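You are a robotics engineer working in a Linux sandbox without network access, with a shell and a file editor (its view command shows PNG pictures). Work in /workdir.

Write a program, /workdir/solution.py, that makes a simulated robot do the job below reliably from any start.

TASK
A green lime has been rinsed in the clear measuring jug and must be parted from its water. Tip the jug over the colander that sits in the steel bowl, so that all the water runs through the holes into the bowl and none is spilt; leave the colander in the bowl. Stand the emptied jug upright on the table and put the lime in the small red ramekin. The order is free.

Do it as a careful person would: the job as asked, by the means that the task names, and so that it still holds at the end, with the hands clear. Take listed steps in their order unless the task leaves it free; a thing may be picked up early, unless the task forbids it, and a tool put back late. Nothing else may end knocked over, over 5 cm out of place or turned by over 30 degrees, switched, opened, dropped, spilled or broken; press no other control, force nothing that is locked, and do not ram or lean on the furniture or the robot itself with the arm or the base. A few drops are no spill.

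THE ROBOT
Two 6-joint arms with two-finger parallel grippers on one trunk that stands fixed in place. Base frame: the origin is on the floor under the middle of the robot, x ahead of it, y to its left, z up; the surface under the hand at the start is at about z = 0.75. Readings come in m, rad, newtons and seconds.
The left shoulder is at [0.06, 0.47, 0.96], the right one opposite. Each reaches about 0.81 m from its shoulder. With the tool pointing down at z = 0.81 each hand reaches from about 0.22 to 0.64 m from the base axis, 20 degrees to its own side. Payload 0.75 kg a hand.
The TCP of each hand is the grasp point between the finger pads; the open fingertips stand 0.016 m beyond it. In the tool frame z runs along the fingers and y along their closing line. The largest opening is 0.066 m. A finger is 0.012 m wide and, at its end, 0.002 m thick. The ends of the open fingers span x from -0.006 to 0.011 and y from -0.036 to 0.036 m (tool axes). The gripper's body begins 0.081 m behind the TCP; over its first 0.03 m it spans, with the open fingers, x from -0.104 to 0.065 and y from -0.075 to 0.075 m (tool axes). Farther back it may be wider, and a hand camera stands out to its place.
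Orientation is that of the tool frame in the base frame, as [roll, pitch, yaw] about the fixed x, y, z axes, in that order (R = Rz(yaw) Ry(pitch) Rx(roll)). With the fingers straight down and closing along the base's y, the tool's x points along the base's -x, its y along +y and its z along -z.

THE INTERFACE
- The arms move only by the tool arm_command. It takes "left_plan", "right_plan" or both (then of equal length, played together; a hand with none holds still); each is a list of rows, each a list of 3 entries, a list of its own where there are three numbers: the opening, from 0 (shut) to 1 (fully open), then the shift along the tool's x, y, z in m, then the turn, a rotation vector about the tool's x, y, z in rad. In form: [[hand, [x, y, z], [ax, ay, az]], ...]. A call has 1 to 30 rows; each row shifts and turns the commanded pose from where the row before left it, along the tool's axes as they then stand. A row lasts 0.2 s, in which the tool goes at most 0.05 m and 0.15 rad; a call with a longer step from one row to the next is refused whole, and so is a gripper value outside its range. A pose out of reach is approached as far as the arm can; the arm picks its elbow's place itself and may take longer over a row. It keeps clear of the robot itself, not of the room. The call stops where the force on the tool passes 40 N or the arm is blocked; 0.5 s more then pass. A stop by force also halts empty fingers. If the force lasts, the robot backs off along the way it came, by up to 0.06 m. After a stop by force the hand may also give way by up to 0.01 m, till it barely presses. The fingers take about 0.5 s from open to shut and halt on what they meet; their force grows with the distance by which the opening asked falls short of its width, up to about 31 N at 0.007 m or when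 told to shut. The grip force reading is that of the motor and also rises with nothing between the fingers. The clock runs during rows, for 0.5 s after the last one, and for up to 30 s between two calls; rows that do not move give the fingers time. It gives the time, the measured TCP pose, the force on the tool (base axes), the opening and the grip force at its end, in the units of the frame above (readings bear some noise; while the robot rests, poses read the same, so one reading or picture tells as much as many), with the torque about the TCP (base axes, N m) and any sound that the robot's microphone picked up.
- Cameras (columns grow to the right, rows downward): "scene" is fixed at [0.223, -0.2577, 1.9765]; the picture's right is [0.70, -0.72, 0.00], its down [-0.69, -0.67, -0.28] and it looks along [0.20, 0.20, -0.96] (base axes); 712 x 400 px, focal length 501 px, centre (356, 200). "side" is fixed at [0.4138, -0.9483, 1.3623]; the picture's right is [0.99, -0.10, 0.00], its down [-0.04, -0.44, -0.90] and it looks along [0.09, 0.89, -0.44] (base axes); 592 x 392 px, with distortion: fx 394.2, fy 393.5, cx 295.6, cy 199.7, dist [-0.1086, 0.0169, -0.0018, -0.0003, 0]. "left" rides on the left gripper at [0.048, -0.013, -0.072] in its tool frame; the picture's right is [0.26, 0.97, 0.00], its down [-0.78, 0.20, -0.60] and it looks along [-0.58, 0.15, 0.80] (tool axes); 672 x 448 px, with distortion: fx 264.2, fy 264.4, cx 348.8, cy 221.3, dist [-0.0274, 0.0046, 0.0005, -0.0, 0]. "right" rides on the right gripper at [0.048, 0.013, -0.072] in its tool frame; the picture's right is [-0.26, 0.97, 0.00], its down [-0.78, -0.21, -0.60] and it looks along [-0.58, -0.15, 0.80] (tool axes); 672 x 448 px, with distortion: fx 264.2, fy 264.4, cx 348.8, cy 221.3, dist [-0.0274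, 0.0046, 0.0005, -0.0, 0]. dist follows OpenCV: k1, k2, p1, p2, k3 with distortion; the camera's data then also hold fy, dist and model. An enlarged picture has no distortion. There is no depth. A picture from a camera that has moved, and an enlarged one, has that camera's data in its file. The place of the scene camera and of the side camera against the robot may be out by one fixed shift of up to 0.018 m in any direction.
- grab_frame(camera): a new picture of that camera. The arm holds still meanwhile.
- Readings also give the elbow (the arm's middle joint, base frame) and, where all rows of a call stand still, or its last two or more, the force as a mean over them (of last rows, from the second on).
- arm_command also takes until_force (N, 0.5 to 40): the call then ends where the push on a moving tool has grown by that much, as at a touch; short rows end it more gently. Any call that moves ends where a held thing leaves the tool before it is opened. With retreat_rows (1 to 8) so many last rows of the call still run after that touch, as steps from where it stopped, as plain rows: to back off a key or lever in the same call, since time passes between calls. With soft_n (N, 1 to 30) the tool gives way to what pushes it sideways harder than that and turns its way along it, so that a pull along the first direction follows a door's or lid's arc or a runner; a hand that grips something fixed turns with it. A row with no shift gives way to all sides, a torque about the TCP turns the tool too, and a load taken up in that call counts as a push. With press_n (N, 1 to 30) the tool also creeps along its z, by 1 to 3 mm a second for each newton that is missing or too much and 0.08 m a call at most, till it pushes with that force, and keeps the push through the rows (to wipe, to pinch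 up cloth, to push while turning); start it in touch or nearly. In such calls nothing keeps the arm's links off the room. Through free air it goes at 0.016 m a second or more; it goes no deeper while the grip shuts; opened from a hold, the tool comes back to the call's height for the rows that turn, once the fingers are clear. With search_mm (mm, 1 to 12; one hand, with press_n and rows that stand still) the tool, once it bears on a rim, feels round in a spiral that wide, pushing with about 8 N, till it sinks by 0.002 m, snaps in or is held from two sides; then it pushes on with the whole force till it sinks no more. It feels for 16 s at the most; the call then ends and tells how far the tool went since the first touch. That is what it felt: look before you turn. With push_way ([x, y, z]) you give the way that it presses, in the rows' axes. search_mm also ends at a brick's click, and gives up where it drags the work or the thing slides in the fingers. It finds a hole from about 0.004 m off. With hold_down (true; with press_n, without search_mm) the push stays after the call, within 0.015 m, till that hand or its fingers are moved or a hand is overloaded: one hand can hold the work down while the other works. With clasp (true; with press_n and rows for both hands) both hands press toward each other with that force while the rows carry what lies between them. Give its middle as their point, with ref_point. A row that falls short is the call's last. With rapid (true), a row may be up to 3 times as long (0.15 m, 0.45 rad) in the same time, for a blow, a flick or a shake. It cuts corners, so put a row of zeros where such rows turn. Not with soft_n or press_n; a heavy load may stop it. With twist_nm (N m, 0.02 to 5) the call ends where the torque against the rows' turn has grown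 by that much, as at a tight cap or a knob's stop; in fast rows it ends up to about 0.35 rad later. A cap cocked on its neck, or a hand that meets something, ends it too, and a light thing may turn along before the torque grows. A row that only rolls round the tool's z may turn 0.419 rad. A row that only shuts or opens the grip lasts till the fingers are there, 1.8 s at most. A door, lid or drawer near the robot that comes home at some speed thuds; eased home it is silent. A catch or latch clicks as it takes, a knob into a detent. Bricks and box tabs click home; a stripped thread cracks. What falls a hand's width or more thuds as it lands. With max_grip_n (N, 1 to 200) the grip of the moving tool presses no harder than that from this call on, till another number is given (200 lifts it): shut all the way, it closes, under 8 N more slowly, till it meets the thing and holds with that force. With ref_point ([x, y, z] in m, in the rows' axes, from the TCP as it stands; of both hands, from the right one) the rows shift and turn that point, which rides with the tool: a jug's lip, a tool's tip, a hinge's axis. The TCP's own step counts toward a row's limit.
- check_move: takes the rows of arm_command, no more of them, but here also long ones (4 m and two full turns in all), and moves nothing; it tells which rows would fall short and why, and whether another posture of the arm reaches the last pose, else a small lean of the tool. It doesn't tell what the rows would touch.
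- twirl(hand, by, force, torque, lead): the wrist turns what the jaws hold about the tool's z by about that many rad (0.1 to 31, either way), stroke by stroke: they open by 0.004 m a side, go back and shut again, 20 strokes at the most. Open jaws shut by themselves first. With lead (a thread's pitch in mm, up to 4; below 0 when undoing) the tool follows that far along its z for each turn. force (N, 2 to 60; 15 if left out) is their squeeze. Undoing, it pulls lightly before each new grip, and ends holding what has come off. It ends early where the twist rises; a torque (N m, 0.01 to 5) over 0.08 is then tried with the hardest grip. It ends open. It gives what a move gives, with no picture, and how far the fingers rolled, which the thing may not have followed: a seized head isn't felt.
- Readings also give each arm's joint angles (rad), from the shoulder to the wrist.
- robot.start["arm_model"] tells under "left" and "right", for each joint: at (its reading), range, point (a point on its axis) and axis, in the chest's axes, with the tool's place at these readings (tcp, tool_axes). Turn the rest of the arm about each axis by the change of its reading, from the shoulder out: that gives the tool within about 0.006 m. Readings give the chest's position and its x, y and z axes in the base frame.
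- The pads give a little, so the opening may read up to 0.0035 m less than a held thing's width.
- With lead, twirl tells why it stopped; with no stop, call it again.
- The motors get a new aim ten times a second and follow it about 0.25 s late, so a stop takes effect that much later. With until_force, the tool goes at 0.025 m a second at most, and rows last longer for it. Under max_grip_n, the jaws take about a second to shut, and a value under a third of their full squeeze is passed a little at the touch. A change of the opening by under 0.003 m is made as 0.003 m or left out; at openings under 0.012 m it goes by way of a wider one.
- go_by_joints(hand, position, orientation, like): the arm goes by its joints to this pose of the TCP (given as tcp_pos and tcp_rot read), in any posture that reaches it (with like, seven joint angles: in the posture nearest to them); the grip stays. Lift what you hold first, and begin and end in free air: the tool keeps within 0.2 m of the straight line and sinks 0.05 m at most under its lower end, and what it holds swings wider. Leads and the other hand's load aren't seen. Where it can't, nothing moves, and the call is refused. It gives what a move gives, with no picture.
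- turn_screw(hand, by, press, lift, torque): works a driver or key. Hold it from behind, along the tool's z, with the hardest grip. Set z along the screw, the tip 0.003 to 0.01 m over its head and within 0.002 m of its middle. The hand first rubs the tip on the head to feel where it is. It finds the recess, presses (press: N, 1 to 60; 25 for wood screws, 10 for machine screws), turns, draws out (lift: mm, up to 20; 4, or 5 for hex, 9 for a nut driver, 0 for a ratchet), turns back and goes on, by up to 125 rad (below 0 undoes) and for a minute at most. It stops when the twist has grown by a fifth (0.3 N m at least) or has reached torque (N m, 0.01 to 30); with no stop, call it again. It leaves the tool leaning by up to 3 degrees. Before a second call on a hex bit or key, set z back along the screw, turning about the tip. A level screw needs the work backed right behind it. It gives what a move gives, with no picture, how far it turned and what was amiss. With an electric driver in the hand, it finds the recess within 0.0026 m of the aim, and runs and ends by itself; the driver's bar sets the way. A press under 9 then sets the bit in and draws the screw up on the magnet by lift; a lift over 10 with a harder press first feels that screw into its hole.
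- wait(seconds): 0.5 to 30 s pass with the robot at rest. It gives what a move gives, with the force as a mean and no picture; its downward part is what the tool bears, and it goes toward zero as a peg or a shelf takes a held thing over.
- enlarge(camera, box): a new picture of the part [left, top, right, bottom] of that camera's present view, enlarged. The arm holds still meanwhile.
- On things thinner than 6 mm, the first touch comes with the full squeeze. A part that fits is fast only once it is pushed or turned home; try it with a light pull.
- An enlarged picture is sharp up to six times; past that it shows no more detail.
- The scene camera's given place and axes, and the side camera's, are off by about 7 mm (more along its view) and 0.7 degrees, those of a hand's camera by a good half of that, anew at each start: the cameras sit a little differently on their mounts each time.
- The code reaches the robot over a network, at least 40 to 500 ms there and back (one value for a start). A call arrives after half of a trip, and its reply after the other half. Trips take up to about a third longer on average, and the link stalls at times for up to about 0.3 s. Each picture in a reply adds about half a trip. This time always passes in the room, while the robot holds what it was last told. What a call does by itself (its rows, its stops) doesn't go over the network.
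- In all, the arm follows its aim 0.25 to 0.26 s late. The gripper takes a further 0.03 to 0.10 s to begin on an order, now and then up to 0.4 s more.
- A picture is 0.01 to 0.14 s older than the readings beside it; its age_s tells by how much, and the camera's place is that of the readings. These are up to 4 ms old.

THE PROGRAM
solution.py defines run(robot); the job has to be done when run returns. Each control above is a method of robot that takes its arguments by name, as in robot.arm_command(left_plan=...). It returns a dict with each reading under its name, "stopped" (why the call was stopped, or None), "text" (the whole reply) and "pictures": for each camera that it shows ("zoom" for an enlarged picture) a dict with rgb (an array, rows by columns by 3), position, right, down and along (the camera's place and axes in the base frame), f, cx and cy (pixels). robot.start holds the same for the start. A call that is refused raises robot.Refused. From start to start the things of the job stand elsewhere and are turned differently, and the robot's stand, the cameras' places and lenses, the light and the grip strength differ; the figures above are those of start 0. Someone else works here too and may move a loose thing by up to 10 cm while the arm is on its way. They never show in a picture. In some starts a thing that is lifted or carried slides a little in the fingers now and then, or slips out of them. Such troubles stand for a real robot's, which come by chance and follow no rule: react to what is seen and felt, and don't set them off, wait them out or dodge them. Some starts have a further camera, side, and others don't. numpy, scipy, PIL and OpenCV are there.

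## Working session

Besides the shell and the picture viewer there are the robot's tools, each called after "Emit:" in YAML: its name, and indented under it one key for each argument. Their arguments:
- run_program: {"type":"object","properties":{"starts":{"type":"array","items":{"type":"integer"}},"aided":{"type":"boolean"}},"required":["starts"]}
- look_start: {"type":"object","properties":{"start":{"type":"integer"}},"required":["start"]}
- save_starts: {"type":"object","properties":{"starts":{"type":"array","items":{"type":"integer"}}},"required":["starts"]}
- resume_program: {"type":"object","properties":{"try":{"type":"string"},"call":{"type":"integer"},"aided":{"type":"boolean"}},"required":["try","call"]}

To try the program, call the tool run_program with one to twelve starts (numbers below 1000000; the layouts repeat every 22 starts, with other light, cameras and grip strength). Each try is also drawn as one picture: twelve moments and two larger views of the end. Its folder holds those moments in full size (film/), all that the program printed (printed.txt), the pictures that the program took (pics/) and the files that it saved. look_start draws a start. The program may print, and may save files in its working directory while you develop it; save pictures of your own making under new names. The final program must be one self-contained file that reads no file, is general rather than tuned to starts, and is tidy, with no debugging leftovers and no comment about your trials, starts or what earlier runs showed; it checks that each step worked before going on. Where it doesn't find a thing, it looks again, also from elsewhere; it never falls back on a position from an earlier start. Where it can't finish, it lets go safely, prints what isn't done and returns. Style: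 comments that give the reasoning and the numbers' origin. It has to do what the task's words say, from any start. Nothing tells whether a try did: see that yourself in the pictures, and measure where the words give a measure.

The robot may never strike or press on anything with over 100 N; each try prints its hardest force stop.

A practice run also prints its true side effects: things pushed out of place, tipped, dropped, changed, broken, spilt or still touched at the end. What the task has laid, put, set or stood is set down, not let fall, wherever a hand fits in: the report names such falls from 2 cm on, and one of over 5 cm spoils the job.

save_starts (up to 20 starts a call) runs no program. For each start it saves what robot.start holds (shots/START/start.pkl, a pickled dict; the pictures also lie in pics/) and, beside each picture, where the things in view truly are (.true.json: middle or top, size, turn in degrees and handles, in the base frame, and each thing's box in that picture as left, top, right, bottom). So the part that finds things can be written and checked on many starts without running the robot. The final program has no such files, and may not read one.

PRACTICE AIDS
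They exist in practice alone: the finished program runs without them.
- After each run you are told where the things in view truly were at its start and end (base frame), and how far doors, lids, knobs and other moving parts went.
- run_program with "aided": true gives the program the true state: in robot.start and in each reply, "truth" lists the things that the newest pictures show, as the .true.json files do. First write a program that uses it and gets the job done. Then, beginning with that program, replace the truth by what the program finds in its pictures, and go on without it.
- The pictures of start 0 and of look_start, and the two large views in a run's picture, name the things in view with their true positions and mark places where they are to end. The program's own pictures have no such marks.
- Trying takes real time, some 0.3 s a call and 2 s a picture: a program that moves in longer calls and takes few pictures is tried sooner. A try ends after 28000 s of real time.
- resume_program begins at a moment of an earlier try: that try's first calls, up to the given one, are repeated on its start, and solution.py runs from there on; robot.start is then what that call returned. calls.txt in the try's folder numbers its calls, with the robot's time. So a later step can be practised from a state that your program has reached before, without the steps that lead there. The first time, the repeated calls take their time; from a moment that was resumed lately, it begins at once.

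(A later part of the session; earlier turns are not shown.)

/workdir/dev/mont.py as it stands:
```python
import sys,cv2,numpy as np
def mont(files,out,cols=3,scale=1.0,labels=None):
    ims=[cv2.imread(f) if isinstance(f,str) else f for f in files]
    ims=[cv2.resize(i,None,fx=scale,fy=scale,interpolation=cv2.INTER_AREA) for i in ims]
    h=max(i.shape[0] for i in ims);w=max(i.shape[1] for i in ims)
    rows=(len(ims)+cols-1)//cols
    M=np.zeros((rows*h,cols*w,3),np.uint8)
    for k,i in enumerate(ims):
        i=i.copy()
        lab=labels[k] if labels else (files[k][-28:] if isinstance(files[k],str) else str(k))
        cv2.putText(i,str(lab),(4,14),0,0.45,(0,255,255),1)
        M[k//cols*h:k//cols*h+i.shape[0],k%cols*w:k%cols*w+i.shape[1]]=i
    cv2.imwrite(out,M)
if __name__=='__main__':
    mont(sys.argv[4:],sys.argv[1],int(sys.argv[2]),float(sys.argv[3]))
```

View /workdir/dev/m1.png

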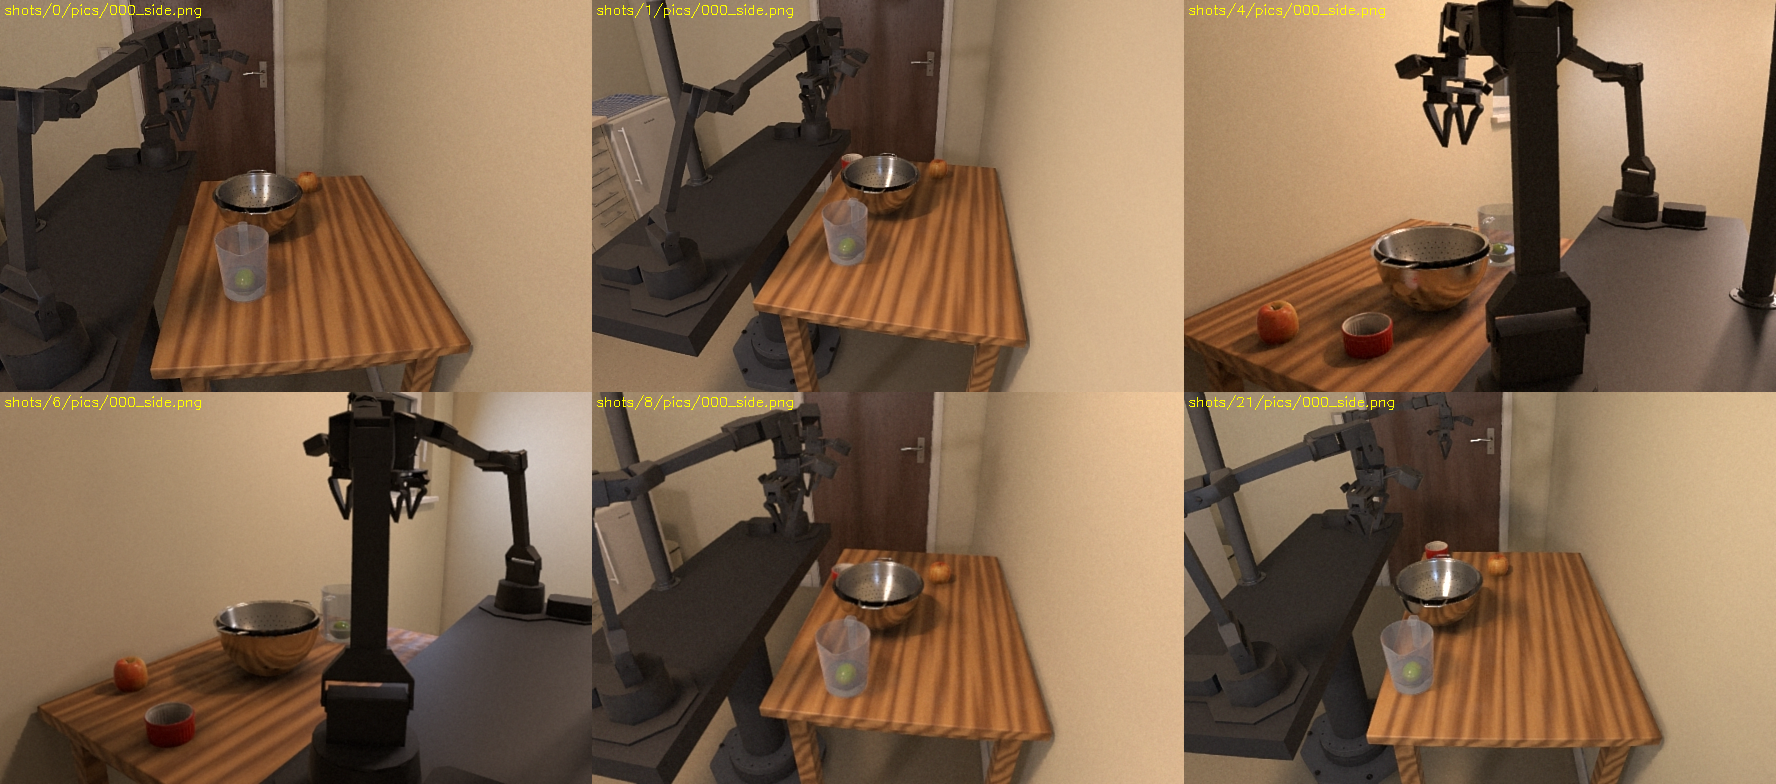

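```bash
cd /workdir; cat > dev/table.py <<'E'
import json,pickle,glob,sys
import numpy as np
for s in range(11,40):
    d=pickle.load(open(f'shots/{s}/start.pkl','rb'))
    T={}
    for f in glob.glob(f'shots/{s}/pics/*.true.json'):
        for t in json.load(open(f))['things']: T[t['name']]=t
    j=T['measuring jug'];b=T['steel mixing bowl'];l=T['lime'];r=T['ramekin'];c=T.get('colander',{});tb=T.get('side table top',{})
    print(s,'J',j['centre'][:2],j['yaw'],'| B',b['centre'][:2],c.get('yaw'),'| R',r['centre'][:2],'| T',tb.get('top'),tb.get('yaw'),[k for k in T if k not in('measuring jug','steel mixing bowl','lime','ramekin','colander','side table top')], len(d['pictures']), 'L',np.round(d['left_tcp_pos'],2),'R',np.round(d['right_tcp_pos'],2))
E
python3 dev/table.py
python3 - <<'E'
import pickle,numpy as np
for s in range(0,40,3):
    d=pickle.load(open(f'/workdir/shots/{s}/start.pkl','rb'))
    print(s,[(k,p['rgb'].shape[:2],p['f'],np.round(p['position'],2).tolist() if k in('scene','side') else '') for k,p in d['pictures'].items()])
E
```

```text
11 J [0.541, -0.185] 90.0 | B [0.581, 0.08] None | R [0.606, 0.326] | T [0.52, 0.08, 0.75] 90.0 [] 4 L [0.26 0.13 1.12] R [ 0.26 -0.12  1.14]
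12 J [0.38, -0.325] 90.0 | B [0.42, -0.06] 90.0 | R [0.388, 0.352] | T [0.52, -0.02, 0.75] 90.0 [] 4 L [0.28 0.07 1.12] R [ 0.29 -0.2   1.12]
13 J [0.43, -0.225] 90.0 | B [0.47, 0.04] 90.0 | R [0.332, 0.339] | T [0.57, -0.02, 0.75] 90.0 [] 4 L [0.27 0.1  1.12] R [ 0.27 -0.12  1.12]
14 J [0.366, -0.235] 90.0 | B [0.406, 0.03] 90.0 | R [0.306, 0.412] | T [0.57, 0.03, 0.75] 90.0 [] 4 L [0.28 0.08 1.12] R [ 0.27 -0.1   1.12]
15 J [0.43, -0.161] 90.0 | B [0.47, 0.104] 90.0 | R [0.31, 0.38] | T [0.57, -0.02, 0.75] 90.0 [] 4 L [0.31 0.16 1.12] R [ 0.28 -0.06  1.12]
16 J [0.344, -0.185] 90.0 | B [0.384, 0.08] 90.0 | R [0.407, 0.403] | T [0.52, 0.08, 0.75] 90.0 [] 4 L [0.3  0.19 1.12] R [ 0.28 -0.07  1.12]
17 J [0.38, -0.164] 90.0 | B [0.42, 0.101] 90.0 | R [0.412, 0.393] | T [0.52, 0.03, 0.75] 90.0 [] 4 L [0.3  0.19 1.12] R [ 0.28 -0.08  1.12]
18 J [0.38, -0.267] 90.0 | B [0.42, -0.002] 90.0 | R [0.312, 0.375] | T [0.52, 0.03, 0.75] 90.0 [] 4 L [0.28 0.09 1.12] R [ 0.31 -0.18  1.12]
19 J [0.478, -0.235] 90.0 | B [0.518, 0.03] 90.0 | R [0.55, 0.352] | T [0.52, 0.03, 0.75] 90.0 [] 4 L [0.28 0.09 1.12] R [ 0.26 -0.12  1.12]
20 J [0.43, -0.32] 90.0 | B [0.47, -0.055] 90.0 | R [0.357, 0.206] | T [0.57, 0.03, 0.75] 90.0 [] 4 L [0.29 0.05 1.12] R [ 0.33 -0.26  1.12]
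21 J [0.377, -0.335] 90.0 | B [0.417, -0.07] 90.0 | R [0.361, 0.332] | T [0.62, -0.07, 0.75] 90.0 [] 4 L [0.4  0.47 1.12] R [ 0.32 -0.28  1.12]
22 J [0.38, -0.178] 90.0 | B [0.42, 0.087] 90.0 | R [0.467, 0.321] | T None None [] 4 L [0.26 0.12 1.14] R [ 0.27 -0.11  1.12]
23 J [0.38, -0.183] 90.0 | B [0.42, 0.082] 90.0 | R [0.245, 0.368] | T [0.52, 0.03, 0.75] 90.0 [] 4 L [0.26 0.12 1.12] R [ 0.28 -0.08  1.12]
24 J [0.384, -0.235] 90.0 | B [0.424, 0.03] 90.0 | R [0.324, 0.422] | T [0.47, 0.03, 0.75] 90.0 [] 4 L [0.27 0.1  1.12] R [ 0.27 -0.1   1.12]
25 J [0.38, -0.327] 90.0 | B [0.42, -0.062] 90.0 | R [0.345, 0.181] | T [0.52, 0.03, 0.75] 90.0 [] 4 L [0.4  0.47 1.12] R [ 0.29 -0.21  1.12]
26 J [0.38, -0.189] 90.0 | B [0.42, 0.076] 90.0 | R [0.428, 0.294] | T [0.52, -0.02, 0.75] 90.0 [] 4 L [0.31 0.17 1.12] R [ 0.26 -0.13  1.12]
27 J [0.467, -0.235] 90.0 | B [0.507, 0.03] 90.0 | R [0.473, 0.385] | T [0.47, 0.03, 0.75] 90.0 [] 4 L [0.28 0.09 1.12] R [ 0.31 -0.17  1.12]
28 J [0.482, -0.185] 90.0 | B [0.522, 0.08] 90.0 | R [0.47, 0.429] | T [0.47, 0.08, 0.75] 90.0 [] 4 L [0.27 0.11 1.12] R [ 0.28 -0.08  1.12]
29 J [0.38, -0.11] 90.0 | B [0.42, 0.155] 90.0 | R [0.481, 0.408] | T [0.52, 0.03, 0.75] 90.0 [] 4 L [0.28 0.22 1.15] R [ 0.29 -0.04  1.12]
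30 J [0.43, -0.252] 90.0 | B [0.47, 0.013] 90.0 | R [0.315, 0.249] | T None None [] 4 L [0.27 0.11 1.15] R [ 0.3  -0.19  1.12]
31 J [0.38, -0.116] 90.0 | B [0.42, 0.149] 90.0 | R [0.437, 0.379] | T [0.52, 0.03, 0.75] 90.0 [] 4 L [0.32 0.27 1.12] R [ 0.3  -0.47  1.16]
32 J [0.431, -0.285] 90.0 | B [0.471, -0.02] 90.0 | R [0.491, 0.294] | T [0.67, -0.02, 0.75] 90.0 [] 4 L [0.29 0.05 1.12] R [ 0.3  -0.18  1.12]
33 J [0.541, -0.185] 90.0 | B [0.581, 0.08] None | R [0.606, 0.326] | T [0.52, 0.08, 0.75] 90.0 [] 4 L [0.26 0.13 1.12] R [ 0.28 -0.08  1.12]
34 J [0.38, -0.325] 90.0 | B [0.42, -0.06] 90.0 | R [0.388, 0.352] | T [0.52, -0.02, 0.75] 90.0 [] 4 L [0.28 0.06 1.12] R [ 0.28 -0.21  1.15]
35 J [0.43, -0.225] 90.0 | B [0.47, 0.04] 90.0 | R [0.332, 0.339] | T [0.57, -0.02, 0.75] 90.0 [] 4 L [0.26 0.13 1.12] R [ 0.26 -0.13  1.12]
36 J [0.366, -0.235] 90.0 | B [0.406, 0.03] 90.0 | R [0.306, 0.412] | T [0.57, 0.03, 0.75] 90.0 [] 4 L [0.26 0.12 1.12] R [ 0.27 -0.11  1.12]
37 J [0.43, -0.161] 90.0 | B [0.47, 0.104] 90.0 | R [0.31, 0.38] | T [0.57, -0.02, 0.75] 90.0 [] 4 L [0.3  0.19 1.12] R [ 0.28 -0.09  1.12]
38 J [0.344, -0.185] 90.0 | B [0.384, 0.08] 90.0 | R [0.407, 0.403] | T [0.52, 0.08, 0.75] 90.0 [] 4 L [0.26 0.12 1.12] R [ 0.28 -0.07  1.12]
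39 J [0.38, -0.164] 90.0 | B [0.42, 0.101] 90.0 | R [0.412, 0.393] | T [0.52, 0.03, 0.75] 90.0 [] 4 L [0.26 0.13 1.12] R [ 0.28 -0.09  1.12]
0 [('scene', (400, 712), 501.0, [0.22, -0.26, 1.98]), ('right', (448, 672), 264.2, ''), ('left', (448, 672), 264.2, ''), ('side', (392, 592), 394.2, [0.41, -0.95, 1.36])]
3 [('scene', (400, 712), 351.6, [0.55, -0.25, 2.02]), ('right', (448, 672), 264.2, ''), ('left', (448, 672), 264.2, ''), ('side', (392, 592), 406.4, [0.42, -0.94, 1.41])]
6 [('scene', (400, 712), 451.0, [0.42, -0.26, 1.98]), ('right', (448, 672), 264.2, ''), ('left', (448, 672), 264.2, ''), ('side', (392, 592), 466.3, [-0.15, 0.89, 1.22])]
9 [('scene', (400, 712), 345.8, [0.57, -0.03, 2.03]), ('right', (448, 672), 264.2, ''), ('left', (448, 672), 264.2, ''), ('side', (392, 592), 358.4, [0.28, 0.93, 1.38])]
12 [('scene', (400, 712), 376.1, [0.38, -0.12, 2.04]), ('right', (448, 672), 264.2, ''), ('left', (448, 672), 264.2, ''), ('side', (392, 592), 364.6, [0.59, -1.0, 1.36])]
15 [('scene', (400, 712), 549.5, [0.26, 0.03, 2.07]), ('right', (448, 672), 264.2, ''), ('left', (448, 672), 264.2, ''), ('side', (392, 592), 409.2, [0.49, -1.06, 1.28])]
18 [('scene', (400, 712), 324.6, [0.67, -0.26, 2.01]), ('right', (448, 672), 264.2, ''), ('left', (448, 672), 264.2, ''), ('side', (392, 592), 437.2, [0.33, -1.01, 1.21])]
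21 [('scene', (400, 712), 543.0, [0.74, 0.31, 2.04]), ('right', (448, 672), 264.2, ''), ('left', (448, 672), 264.2, ''), ('side', (392, 592), 384.8, [0.55, -1.04, 1.45])]
24 [('scene', (400, 712), 353.7, [0.44, -0.05, 2.05]), ('right', (448, 672), 264.2, ''), ('left', (448, 672), 264.2, ''), ('side', (392, 592), 408.0, [0.39, -0.99, 1.24])]
27 [('scene', (400, 712), 521.5, [0.35, 0.08, 2.02]), ('right', (448, 672), 264.2, ''), ('left', (448, 672), 264.2, ''), ('side', (392, 592), 362.1, [0.56, -0.91, 1.41])]
30 [('scene', (400, 712), 372.5, [0.48, -0.06, 2.07]), ('right', (448, 672), 264.2, ''), ('left', (448, 672), 264.2, ''), ('side', (392, 592), 395.7, [0.55, -0.95, 1.31])]
33 [('scene', (400, 712), 549.5, [0.26, -0.14, 1.98]), ('right', (448, 672), 264.2, ''), ('left', (448, 672), 264.2, ''), ('side', (392, 592), 483.3, [-0.28, 1.12, 1.43])]
36 [('scene', (400, 712), 359.6, [0.41, -0.02, 2.08]), ('right', (448, 672), 264.2, ''), ('left', (448, 672), 264.2, ''), ('side', (392, 592), 438.4, [0.33, -0.96, 1.4])]
39 [('scene', (400, 712), 324.1, [0.6, -0.18, 2.02]), ('right', (448, 672), 264.2, ''), ('left', (448, 672), 264.2, ''), ('side', (392, 592), 415.6, [-0.03, 0.9, 1.27])]
```

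```bash
cd /workdir; cat > solution.py <<'E'
import numpy as np, time
from scipy.spatial.transform import Rotation as Rot
def pose(r,h): return np.array(r[h+'_tcp_pos']), Rot.from_euler('xyz',r[h+'_tcp_rot']).as_matrix()
def rows_to(p0,R0,p1,R1,g,step=0.04,ang=0.12):
    rv=Rot.from_matrix(R0.T@R1).as_rotvec()
    n=int(max(1,np.ceil(np.linalg.norm(p1-p0)/step),np.ceil(np.linalg.norm(rv)/ang)))
    rows=[];R=R0
    for i in range(n):
        rows.append([g,(R.T@(p1-p0)/n).tolist(),(rv/n).tolist()]); R=R@Rot.from_rotvec(rv/n).as_matrix()
    return rows
def proj(c,P):
    d=np.array(P)-c['position']; z=d@c['along']
    return c['cx']+c['f']*(d@c['right'])/z, c['cy']+c['f']*(d@c['down'])/z
DOWN=np.diag([-1.,1,-1])
def run(robot):
    s=robot.start
    T={t['name']:t for t in s['truth']} if isinstance(s['truth'],list) else s['truth']
    print(s['truth'])
    for cam in ('scene','side'):
        for n,w in (('measuring jug',55),('steel mixing bowl',75)):
            u,v=proj(s['pictures'][cam],T[n]['centre'])
            r=robot.enlarge(camera=cam,box=[int(u-w),int(v-w),int(u+w),int(v+w)])
            print(r['text'][:300]); print({k:{a:(b if a!='rgb' else b.shape) for a,b in p.items()} for k,p in r['pictures'].items()})
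    r=s
    p,R=pose(r,'right')
    tgt=np.array([0.38,-0.2,1.03])
    rows=rows_to(p,R,tgt,DOWN,1.0)
    print(robot.check_move(right_plan=rows)['text'])
    r=robot.arm_command(right_plan=rows); print(r['text'],list(r['pictures']),list(r))
    for i in range(3):
        r=robot.arm_command(right_plan=[[1,[0,0,0],[0,0,0]]]); print(r['t'],r['right_tcp_pos'],r['right_tcp_rot'],r['right_ft_force'])
    for i in range(3):
        r=robot.arm_command(right_plan=[[1,[0,0,-0.002],[0,0,0]]]); print(r['t'],r['right_tcp_pos'],r['right_tcp_rot'],r['right_ft_force'])
    r=robot.grab_frame(camera='right'); print(r['text'])
    p,R=pose(r,'right')
    R1=Rot.from_euler('y',-0.5).as_matrix()@DOWN
    r=robot.arm_command(right_plan=rows_to(p,R,np.array([0.28,-0.14,0.95]),R1,1.0)); print(r['text'])
    r=robot.grab_frame(camera='right')
    r=robot.enlarge(camera='side',box=[130,100,330,300])
    r=robot.arm_command(right_plan=[[0,[0,0,0],[0,0,0]]]); print(r['text'])
    r=robot.grab_frame(camera='right')
    r=robot.enlarge(camera='side',box=[130,100,330,300])
E
```

```text
(no output)
```

Emit:
run_program:
  starts: [0]
  aided: true

```text
start 0: the program crashed; ended at 9 s after 13 calls; force stops 0; side effects: none; picture: runs/003_start0/film.png
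truly, at the start (base frame, m): measuring jug middle [0.38, -0.178, 0.822], turned 90.0 degrees; steel mixing bowl middle [0.42, 0.087, 0.812], turned 90.0 degrees; side table top top [0.52, 0.03, 0.75], turned 90.0 degrees; lime middle [0.38, -0.193, 0.777], turned 90.0 degrees; ramekin middle [0.467, 0.321, 0.773], turned -117.0 degrees; colander middle [0.42, 0.087, 0.824], turned 90.0 degrees
truly, at the end (base frame, m): measuring jug middle [0.38, -0.178, 0.822], turned 90.0 degrees; steel mixing bowl middle [0.42, 0.087, 0.812], turned 90.0 degrees; side table top top [0.52, 0.03, 0.75], turned 90.0 degrees; lime middle [0.38, -0.193, 0.777], turned 90.0 degrees; ramekin middle [0.467, 0.321, 0.773], turned -117.0 degrees; colander middle [0.42, 0.087, 0.824], turned 90.0 degrees
x and cy of its own
{'zoom': {'position': array([ 0.4138, -0.9483,  1.3623]), 'right': array([ 0.9949, -0.101 ,  0.    ]), 'down': array([-0.0443, -0.4366, -0.8986]), 'along': array([ 0.0908,  0.894 , -0.4389]), 'f': 1016.3, 'cx': 384.2, 'cy': 160.7, 'age_s': 0.06, 'rgb': (393, 592, 3)}}
every row is in reach
t: 3.0
left_tcp_pos: [0.3029, 0.1836, 1.1214]
left_tcp_rot: [3.133, -0.005, 3.14]
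left_ft_force: [-2.1, 3.8, -5.5]
left_wrist_torque: [-0.26, -0.17, -0.03]
left_grip_width: 0.066
left_grip_force: 0.1
left_joint angles: [0.867, 0.087, 0.0, 1.257, 0.0, 1.808, 0.866]
left_elbow: [0.1151, 0.4048, 1.254]
right_tcp_pos: [0.3797, -0.1982, 1.0269]
right_tcp_rot: [-3.137, -0.013, -3.141]
right_ft_force: [12.3, 10.5, 6.6]
right_wrist_torque: [-0.4, 0.3, -0.03]
right_grip_width: 0.066
right_grip_force: 0.0
right_joint angles: [0.703, 0.216, 0.0, 1.4, 0.003, 1.539, 0.703]
right_elbow: [0.154, -0.3911, 1.2399]
right joints allow a turn about the tool's z of: [2.269, -3.665]
chest position: [0.0, -0.0, 0.9599]
chest axes: [[1.0, 0.0, 0.0], [0.0, 1.0, 0.0], [0.0, 0.0, 1.0]] [] ['stopped', 'text', 't', 'left_tcp_pos', 'left_tcp_rot', 'left_ft_force', 'left_wrist_torque', 'left_grip_width', 'left_grip_force', 'left_joint angles', 'left_elbow', 'right_tcp_pos', 'right_tcp_rot', 'right_ft_force', 'right_wrist_torque', 'right_grip_width', 'right_grip_force', 'right_joint angles', 'right_elbow', "right joints allow a turn about the tool's z of", 'chest position', 'chest axes', 'truth', 'pictures']
3.9 [0.38, -0.1979, 1.0257] [-3.137, -0.011, -3.141] [10.9, 10.0, 6.3]
4.8 [0.38, -0.198, 1.0256] [-3.137, -0.011, -3.141] [10.6, 10.0, 5.8]
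5.7 [0.3799, -0.1981, 1.0255] [-3.137, -0.011, -3.141] [9.8, 9.9, 5.0]
6.5 [0.3798, -0.1983, 1.0256] [-3.137, -0.013, -3.141] [1.1, 2.1, -5.0]
7.5 [0.3793, -0.1994, 1.0258] [-3.133, -0.014, 3.142] [-2.4, -1.3, -7.2]
8.3 [0.3792, -0.1998, 1.0277] [-3.131, -0.017, -3.141] [-6.1, -4.7, -9.4]
taken
Traceback (most recent call last):
  File "solution.py", line 35, in run
    p,R=pose(r,'right')
        ~~~~^^^^^^^^^^^
  File "solution.py", line 3, in pose
    def pose(r,h): return np.array(r[h+'_tcp_pos']), Rot.from_euler('xyz',r[h+'_tcp_rot']).as_matrix()
                                   ~^^^^^^^^^^^^^^
KeyError: 'right_tcp_pos'
```

```bash
cd /workdir; ls -R runs/003_start0; cat runs/003_start0/calls.txt; head -c 2500 runs/003_start0/printed.txt; python3 dev/mont.py dev/m1.png 3 1 runs/003_start0/pics/00[1-9]*.png
```

```text
runs/003_start0:
calls.txt
film
film.png
pics
printed.txt
solution.py

runs/003_start0/film:
00_0s.png
01_0s.png
02_0s.png
03_6s.png
04_6s.png
05_6s.png
06_6s.png
07_6s.png
08_6s.png
09_9s.png
10_9s.png
11_9s.png

runs/003_start0/pics:
000_left.json
000_left.png
000_right.json
000_right.png
000_scene.json
000_scene.png
000_side.json
000_side.png
001_zoom.json
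001_zoom.png
002_zoom.json
002_zoom.png
003_zoom.json
003_zoom.png
004_zoom.json
004_zoom.png
014_right.json
014_right.png
1 0.1 s enlarge
2 0.4 s enlarge
3 0.7 s enlarge
4 1.0 s enlarge
5 1.3 s check_move
6 3.0 s arm_command
7 3.9 s arm_command
8 4.8 s arm_command
9 5.7 s arm_command
10 6.5 s arm_command
11 7.5 s arm_command
12 8.3 s arm_command
13 8.5 s grab_frame
[{'name': 'measuring jug', 'centre': [0.38, -0.178, 0.822], 'size': [0.173, 0.12, 0.145], 'yaw': 90.0, 'tilt': 0, 'foot_top_z': [0.75, 0.895], 'handles': [[0.38, -0.098, 0.83]]}, {'name': 'steel mixing bowl', 'centre': [0.42, 0.087, 0.812], 'size': [0.26, 0.256, 0.125], 'yaw': 90.0, 'tilt': 0, 'foot_top_z': [0.75, 0.875]}, {'name': 'side table top', 'top': [0.52, 0.03, 0.75], 'size': [0.88, 0.62], 'yaw': 90.0}, {'name': 'lime', 'centre': [0.38, -0.193, 0.777], 'size': [0.059, 0.048, 0.046], 'yaw': 90.0, 'tilt': 0, 'foot_top_z': [0.754, 0.8]}, {'name': 'ramekin', 'centre': [0.467, 0.321, 0.773], 'size': [0.09, 0.088, 0.046], 'yaw': -117.0, 'tilt': 0, 'foot_top_z': [0.75, 0.796]}, {'name': 'colander', 'centre': [0.42, 0.087, 0.824], 'size': [0.3, 0.236, 0.125], 'yaw': 90.0, 'tilt': 0, 'foot_top_z': [0.762, 0.887], 'handles': [[0.42, 0.234, 0.883], [0.42, -0.06, 0.883]]}]
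3.64 times; it has an f, cx and cy of its own
{'zoom': {'position': array([ 0.223 , -0.2577,  1.9765]), 'right': array([ 0.6951, -0.7189,  0.    ]), 'down': array([-0.6895, -0.6667, -0.2831]), 'along': array([ 0.2035,  0.1968, -0.9591]), 'f': 1821.6, 'cx': 276.0, 'cy': -58.2, 'age_s': 0.111, 'rgb': (400, 712, 3)}}
2.67 times; it has an f, cx and cy of its own
{'zoom': {'position': array([ 0.223 , -0.2577,  1.9765]), 'right': array([ 0.6951, -0.7189,  0.    ]), 'down': array([-0.6895, -0.6667, -0.2831]), 'along': array([ 0.2035,  0.1968, -0.9591]), 'f': 1335.9, 'cx': 478.7, 'cy': 240.0, 'age_s': 0.069, 'rgb': (400, 712, 3)}}
3.49 times; it has an f, cx and cy of its own
{'zoom': {'position': array([ 0.4138, -0.9483,  1.3623]), 'right': array([ 0.9949, -0.101 ,  0.    ]), 'down': array([-0.0443, -0.4366, -0.8986]), 'along': array([ 0.0908,  0.894 , -0.4389]), 'f': 1375.1, 'cx': 468.7, 'cy': -32.7, 'age_s': 0.082, 'rgb': (393, 592, 3)}}
2.58 times; it has an f, cx and cy of its own
{'zoom': {'position': array([ 0.4138, -0.9483,  1.3623]), 'right': array([ 0.9949, -0.101 ,  0.    ]), 'down': array([-0.0443, -0.4366, -0.8986]), 'along': array([ 0.0908,  0.894 , -0.4389]), 'f': 1016.3, 'cx': 384.2, 'cy': 160.7, 'age_s': 0.06, 'rgb': (393, 592, 3)}}
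every row is in reach
t: 3.0
left_tcp_pos: [0.3029, 0.1836, 1.1214]
left_tcp_rot: [3.133, -0.005, 3.14]
left_ft_force: [-2.1, 3.8, -5.5]
left_wrist_torque: [-0.26, -0.17, -0.03]
left_grip_width: 0.066
left_grip_force: 0.1
left_joint angles: [0.867, 0.087, 0.0, 1.257, 0.0, 1.808, 0.866]
left_elbow: [0.1151, 0.4048, 1.254]
right_tcp_pos: [0.3797, -0.1982,
```

View /workdir/dev/m1.png

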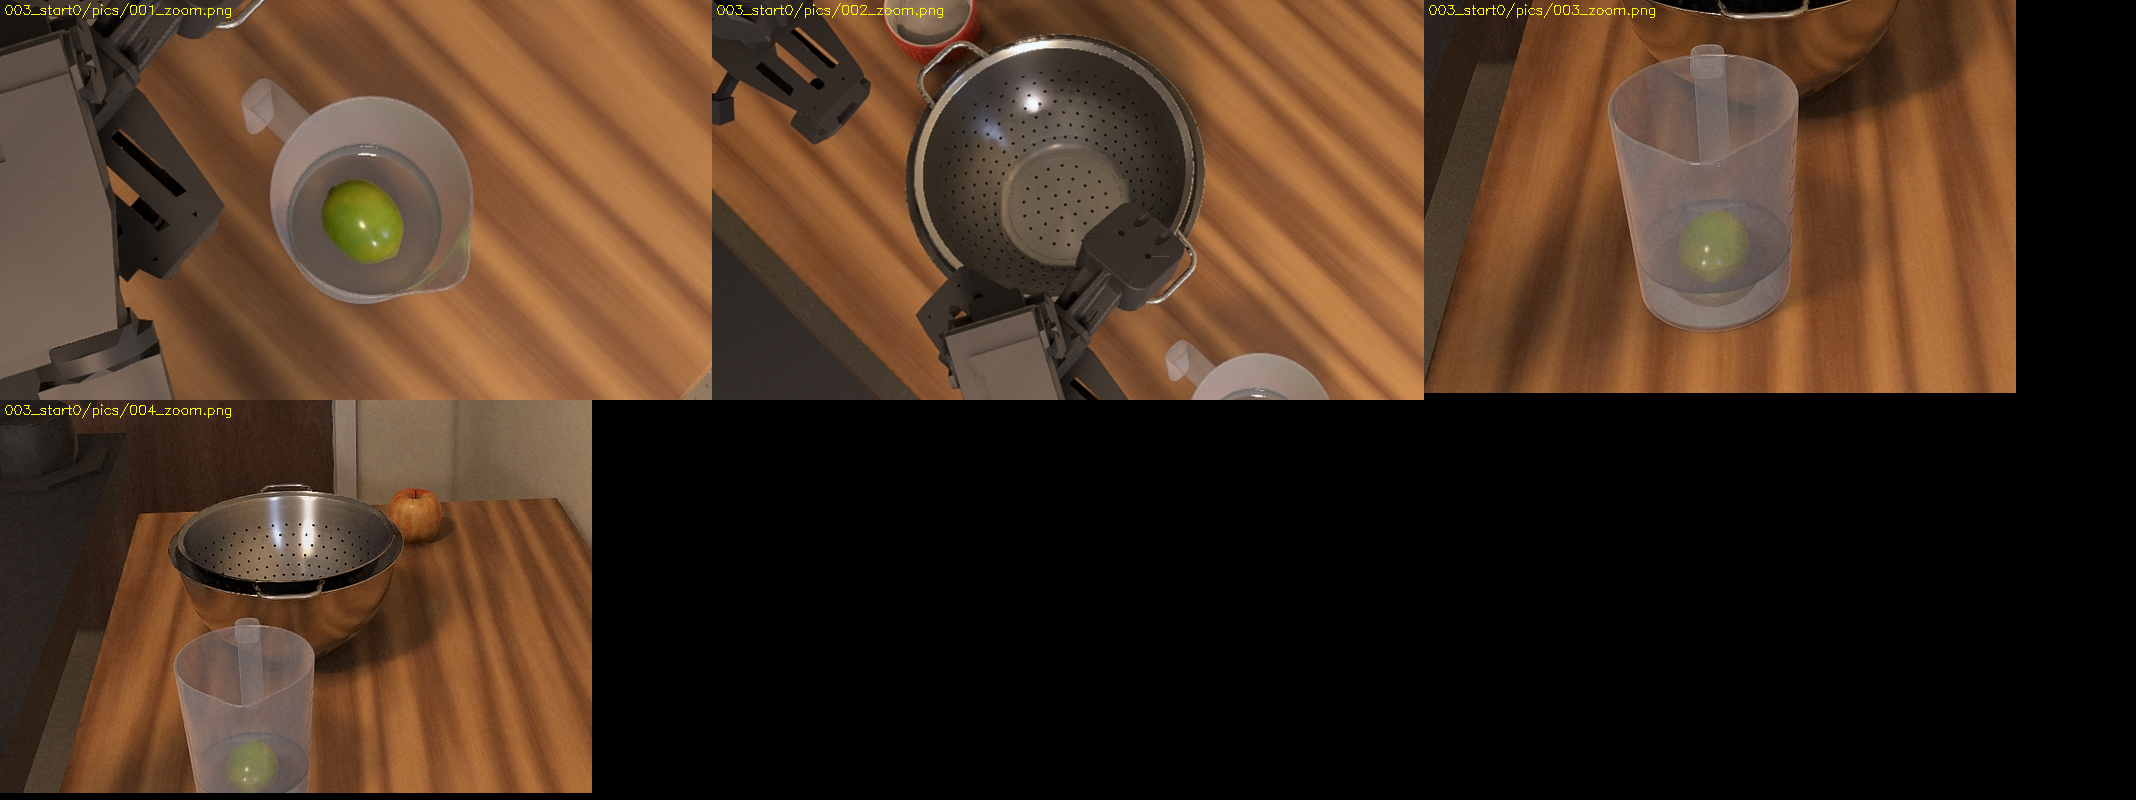

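View /workdir/runs/003_start0/pics/014_right.png

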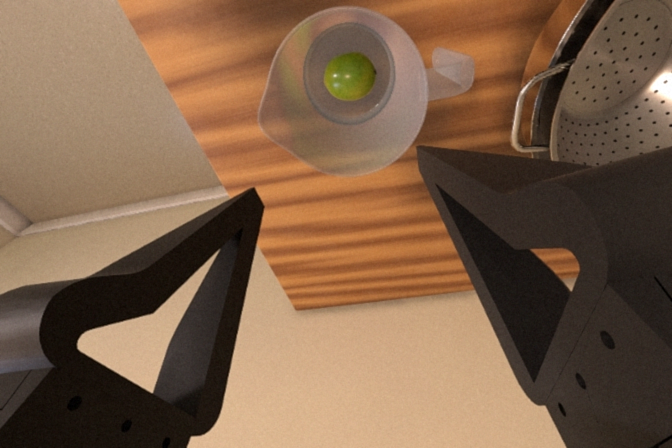

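View /workdir/runs/003_start0/film.png

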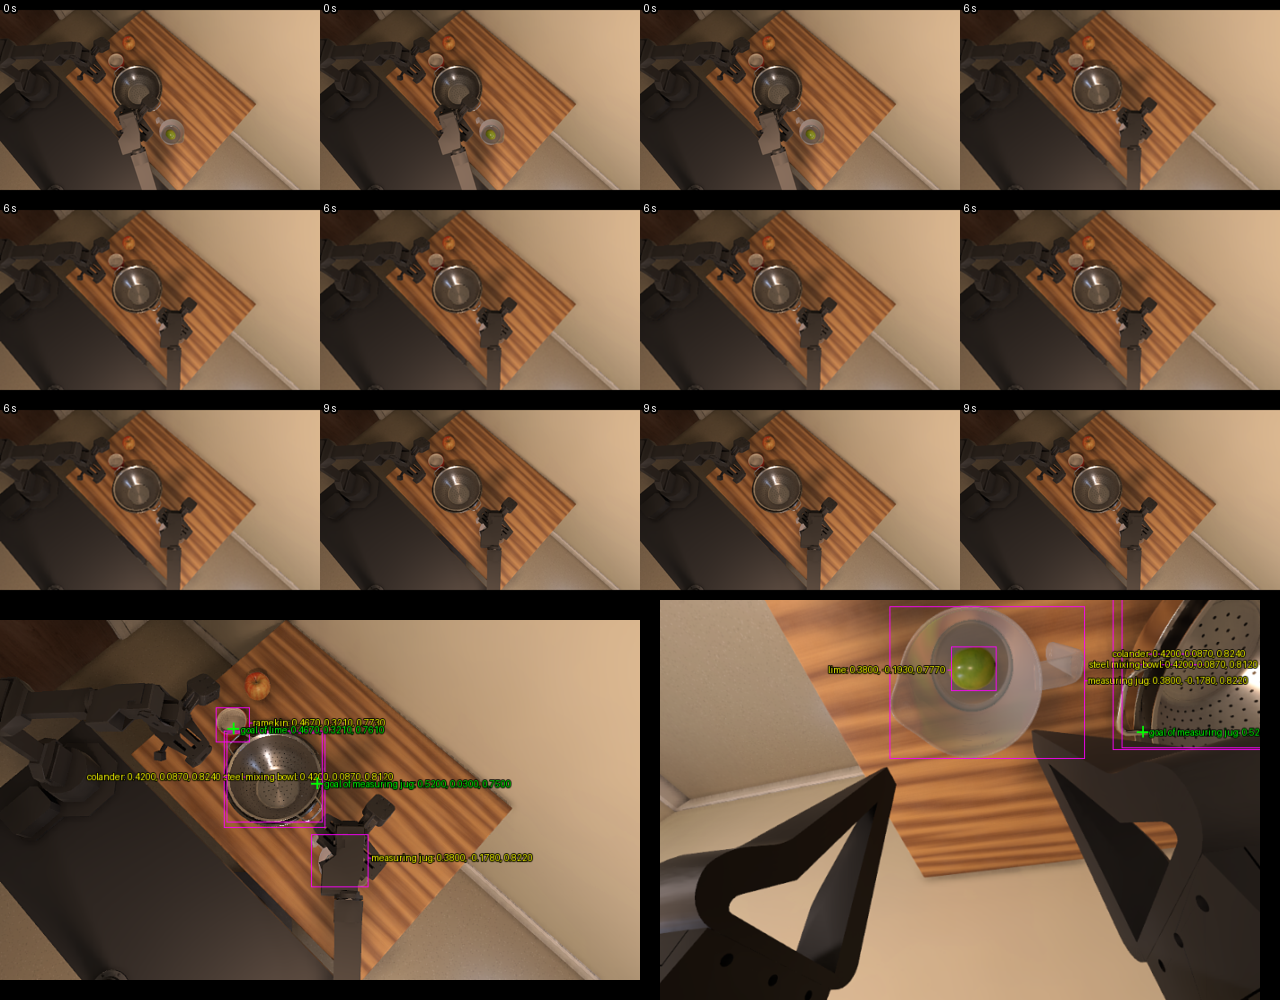

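```bash
cd /workdir; cat > dev/lib.py <<'E'
import numpy as np, time, pickle
from scipy.spatial.transform import Rotation as Rot
def pose(r,h): return np.array(r[h+'_tcp_pos']), Rot.from_euler('xyz',r[h+'_tcp_rot']).as_matrix()
def rot(axis,a): 
    axis=np.array(axis,float); return Rot.from_rotvec(axis/np.linalg.norm(axis)*a).as_matrix()
X,Y,Z=np.eye(3)
DOWN=np.diag([-1.,1,-1])
def proj(c,P):
    d=np.array(P)-c['position']; z=d@c['along']
    return c['cx']+c['f']*(d@c['right'])/z, c['cy']+c['f']*(d@c['down'])/z
class Arm:
    def __init__(s,robot,h):
        s.robot=robot;s.h=h;s.last=robot.start;s.p,s.R=pose(robot.start,h);s.g=1.0 if robot.start[h+'_grip_width']>0.06 else 0.0
    def rows(s,way,step=0.04,ang=0.12):
        rows=[];p0,R0=s.p,s.R
        for p1,R1 in way:
            p1=np.array(p1,float)
            rv=Rot.from_matrix(R0.T@R1).as_rotvec()
            n=int(max(1,np.ceil(np.linalg.norm(p1-p0)/step),np.ceil(np.linalg.norm(rv)/ang)))
            R=R0
            for i in range(n):
                rows.append([s.g,(R.T@(p1-p0)/n).tolist(),(rv/n).tolist()]); R=R@Rot.from_rotvec(rv/n).as_matrix()
            p0,R0=p1,R1
        return rows,p0,R0
    def path(s,way,step=0.04,ang=0.12,**k):
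        rows,p,R=s.rows(way,step,ang)
        for i in range(0,len(rows),30):
            r=s.robot.arm_command(**{s.h+'_plan':rows[i:i+30]},**k); s.last=r
            if r['stopped']:
                print('STOP',r['stopped']); s.p,s.R=pose(r,s.h); s.show(); return r
        s.p,s.R=p,R
        s.show()
        return r
    def go(s,p,R=None,**k): return s.path([(p,s.R if R is None else R)],**k)
    def grip(s,g,n=2,**k):
        s.g=g; r=s.robot.arm_command(**{s.h+'_plan':[[g,[0,0,0],[0,0,0]]]*n},**k); s.last=r; s.show(); return r
    def show(s):
        r=s.last;h=s.h;p,R=pose(r,h)
        print(f"t={r['t']} {h} p={np.round(p,4)} err={np.round((p-s.p)*1000,1)} rerr={np.round(np.degrees(Rot.from_matrix(R@s.R.T).as_rotvec()),1)} F={r[h+'_ft_force']} T={r[h+'_wrist_torque']} w={r[h+'_grip_width']} gf={r[h+'_grip_force']} q={r[h+'_joint angles']}", [ (k,v) for k,v in r.items() if 'sound' in k or 'heard' in k])
def truth(r): return {t['name']:t for t in r['truth']}
def zoom(robot,cam,P,size):
    c=robot.start['pictures'][cam]; u,v=proj(c,P); w=size*c['f']/((np.array(P)-c['position'])@c['along'])/2
    H,W=c['rgb'].shape[:2]
    return robot.enlarge(camera=cam,box=[int(max(0,u-w*W/H)),int(max(0,v-w)),int(min(W,u+w*W/H)),int(min(H,v+w))])
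E
cat > dev/e1.py <<'E'
def run(robot):
    A=Arm(robot,'right')
    R=rot(Y,-0.75)@DOWN
    A.go([0.29,-0.15,0.96],R)
    robot.grab_frame(camera='right')
    robot.enlarge(camera='right',box=[200,0,500,200])
    zoom(robot,'side',A.p+[-0.05,0,0],0.35)
    zoom(robot,'scene',A.p+[-0.05,0,0],0.35)
    A.grip(0)
    robot.grab_frame(camera='right')
    zoom(robot,'side',A.p+[-0.05,0,0],0.35)
    A.grip(1)
    A.go([0.4,-0.2,1.05],DOWN)
    zoom(robot,'side',A.p+[0,0,0.08],0.3)
    A.go([0.4,-0.2,1.05],rot(Z,np.pi/2)@DOWN)
    zoom(robot,'side',A.p+[0,0,0.08],0.3)
    A.grip(0)
    zoom(robot,'side',A.p+[0,0,0.08],0.3)
    A.go([0.36,-0.02,1.02],DOWN)
    A.go([0.34,-0.02,0.96],DOWN)
    robot.grab_frame(camera='right')
E
cat dev/lib.py dev/e1.py > solution.py
```

```text
(no output)
```

Emit:
run_program:
  starts: [0]
  aided: true

```text
start 0: the program ran to its end; ended at 20 s after 18 calls; force stops 0; side effects: none; picture: runs/004_start0/film.png
truly, at the start (base frame, m): measuring jug middle [0.38, -0.178, 0.822], turned 90.0 degrees; steel mixing bowl middle [0.42, 0.087, 0.812], turned 90.0 degrees; side table top top [0.52, 0.03, 0.75], turned 90.0 degrees; lime middle [0.38, -0.193, 0.777], turned 90.0 degrees; ramekin middle [0.467, 0.321, 0.773], turned -117.0 degrees; colander middle [0.42, 0.087, 0.824], turned 90.0 degrees
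truly, at the end (base frame, m): measuring jug middle [0.38, -0.178, 0.822], turned 90.0 degrees; steel mixing bowl middle [0.42, 0.087, 0.812], turned 90.0 degrees; side table top top [0.52, 0.03, 0.75], turned 90.0 degrees; lime middle [0.38, -0.193, 0.777], turned 90.0 degrees; ramekin middle [0.467, 0.321, 0.773], turned -117.0 degrees; colander middle [0.42, 0.087, 0.824], turned 90.0 degrees
t=2.2 right p=[ 0.2901 -0.1491  0.965 ] err=[0.1 0.9 5. ] rerr=[ 0.7 -0.2 -0.6] F=[2.4, 7.1, 5.7] T=[-0.28, 0.0, -0.33] w=0.066 gf=0.2 q=[1.286, 0.042, 0.0, 2.039, -0.878, 1.018, 1.768] []
t=4.6 right p=[ 0.2897 -0.1493  0.964 ] err=[-0.3  0.7  4. ] rerr=[ 0.5 -0.3 -0.3] F=[0.3, 0.6, 3.1] T=[-0.14, 0.0, -0.2] w=0.0 gf=23.7 q=[1.288, 0.042, 0.0, 2.044, -0.885, 1.014, 1.77] []
t=6.8 right p=[ 0.2894 -0.1493  0.9638] err=[-0.6  0.7  3.8] rerr=[ 0.4 -0.3 -0.2] F=[0.8, -2.5, 1.9] T=[0.18, 0.05, 0.19] w=0.066 gf=0.0 q=[1.29, 0.042, 0.0, 2.044, -0.885, 1.014, 1.77] []
t=8.9 right p=[ 0.3975 -0.2     1.0511] err=[-2.5  0.   1.1] rerr=[ 0.5 -0.4  0.1] F=[-14.5, -12.8, -9.4] T=[0.16, -0.26, -0.01] w=0.066 gf=0.0 q=[0.674, 0.244, 0.0, 1.279, 0.003, 1.607, 0.67] []
t=12.8 right p=[ 0.3985 -0.2006  1.0524] err=[-1.5 -0.6  2.4] rerr=[ 0.6  0.1 -0.4] F=[-5.8, -4.4, -2.6] T=[-0.08, -0.09, -0.03] w=0.066 gf=0.0 q=[0.668, 0.251, 0.0, 1.264, 0.009, 1.621, -0.897] []
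t=14.6 right p=[ 0.3986 -0.2005  1.0524] err=[-1.4 -0.5  2.4] rerr=[ 0.6  0.1 -0. ] F=[-4.2, -3.3, -1.4] T=[-0.09, 0.0, 0.04] w=0.0 gf=23.5 q=[0.668, 0.251, 0.0, 1.264, 0.009, 1.621, -0.902] []
t=18.2 right p=[ 0.3595 -0.0194  1.0246] err=[-0.5  0.6  4.6] rerr=[0.1 0.  0.2] F=[-16.8, -25.6, -11.0] T=[0.35, -0.13, 0.04] w=0.0 gf=23.5 q=[0.983, 0.806, 0.0, 0.426, 0.002, 1.909, 0.979] []
t=19.3 right p=[ 0.34   -0.0177  0.9459] err=[  0.    2.3 -14.1] rerr=[-1.8  1.1  0.1] F=[18.9, 29.4, 3.8] T=[-0.27, 0.21, 0.08] w=0.0 gf=23.5 q=[1.016, 0.703, 0.0, 0.885, 0.0, 1.592, 1.014] []
```

```bash
cd /workdir; python3 dev/mont.py dev/m1.png 3 0.9 $(ls runs/004_start0/pics/*.png | grep -v /000_)
```

```text
(no output)
```

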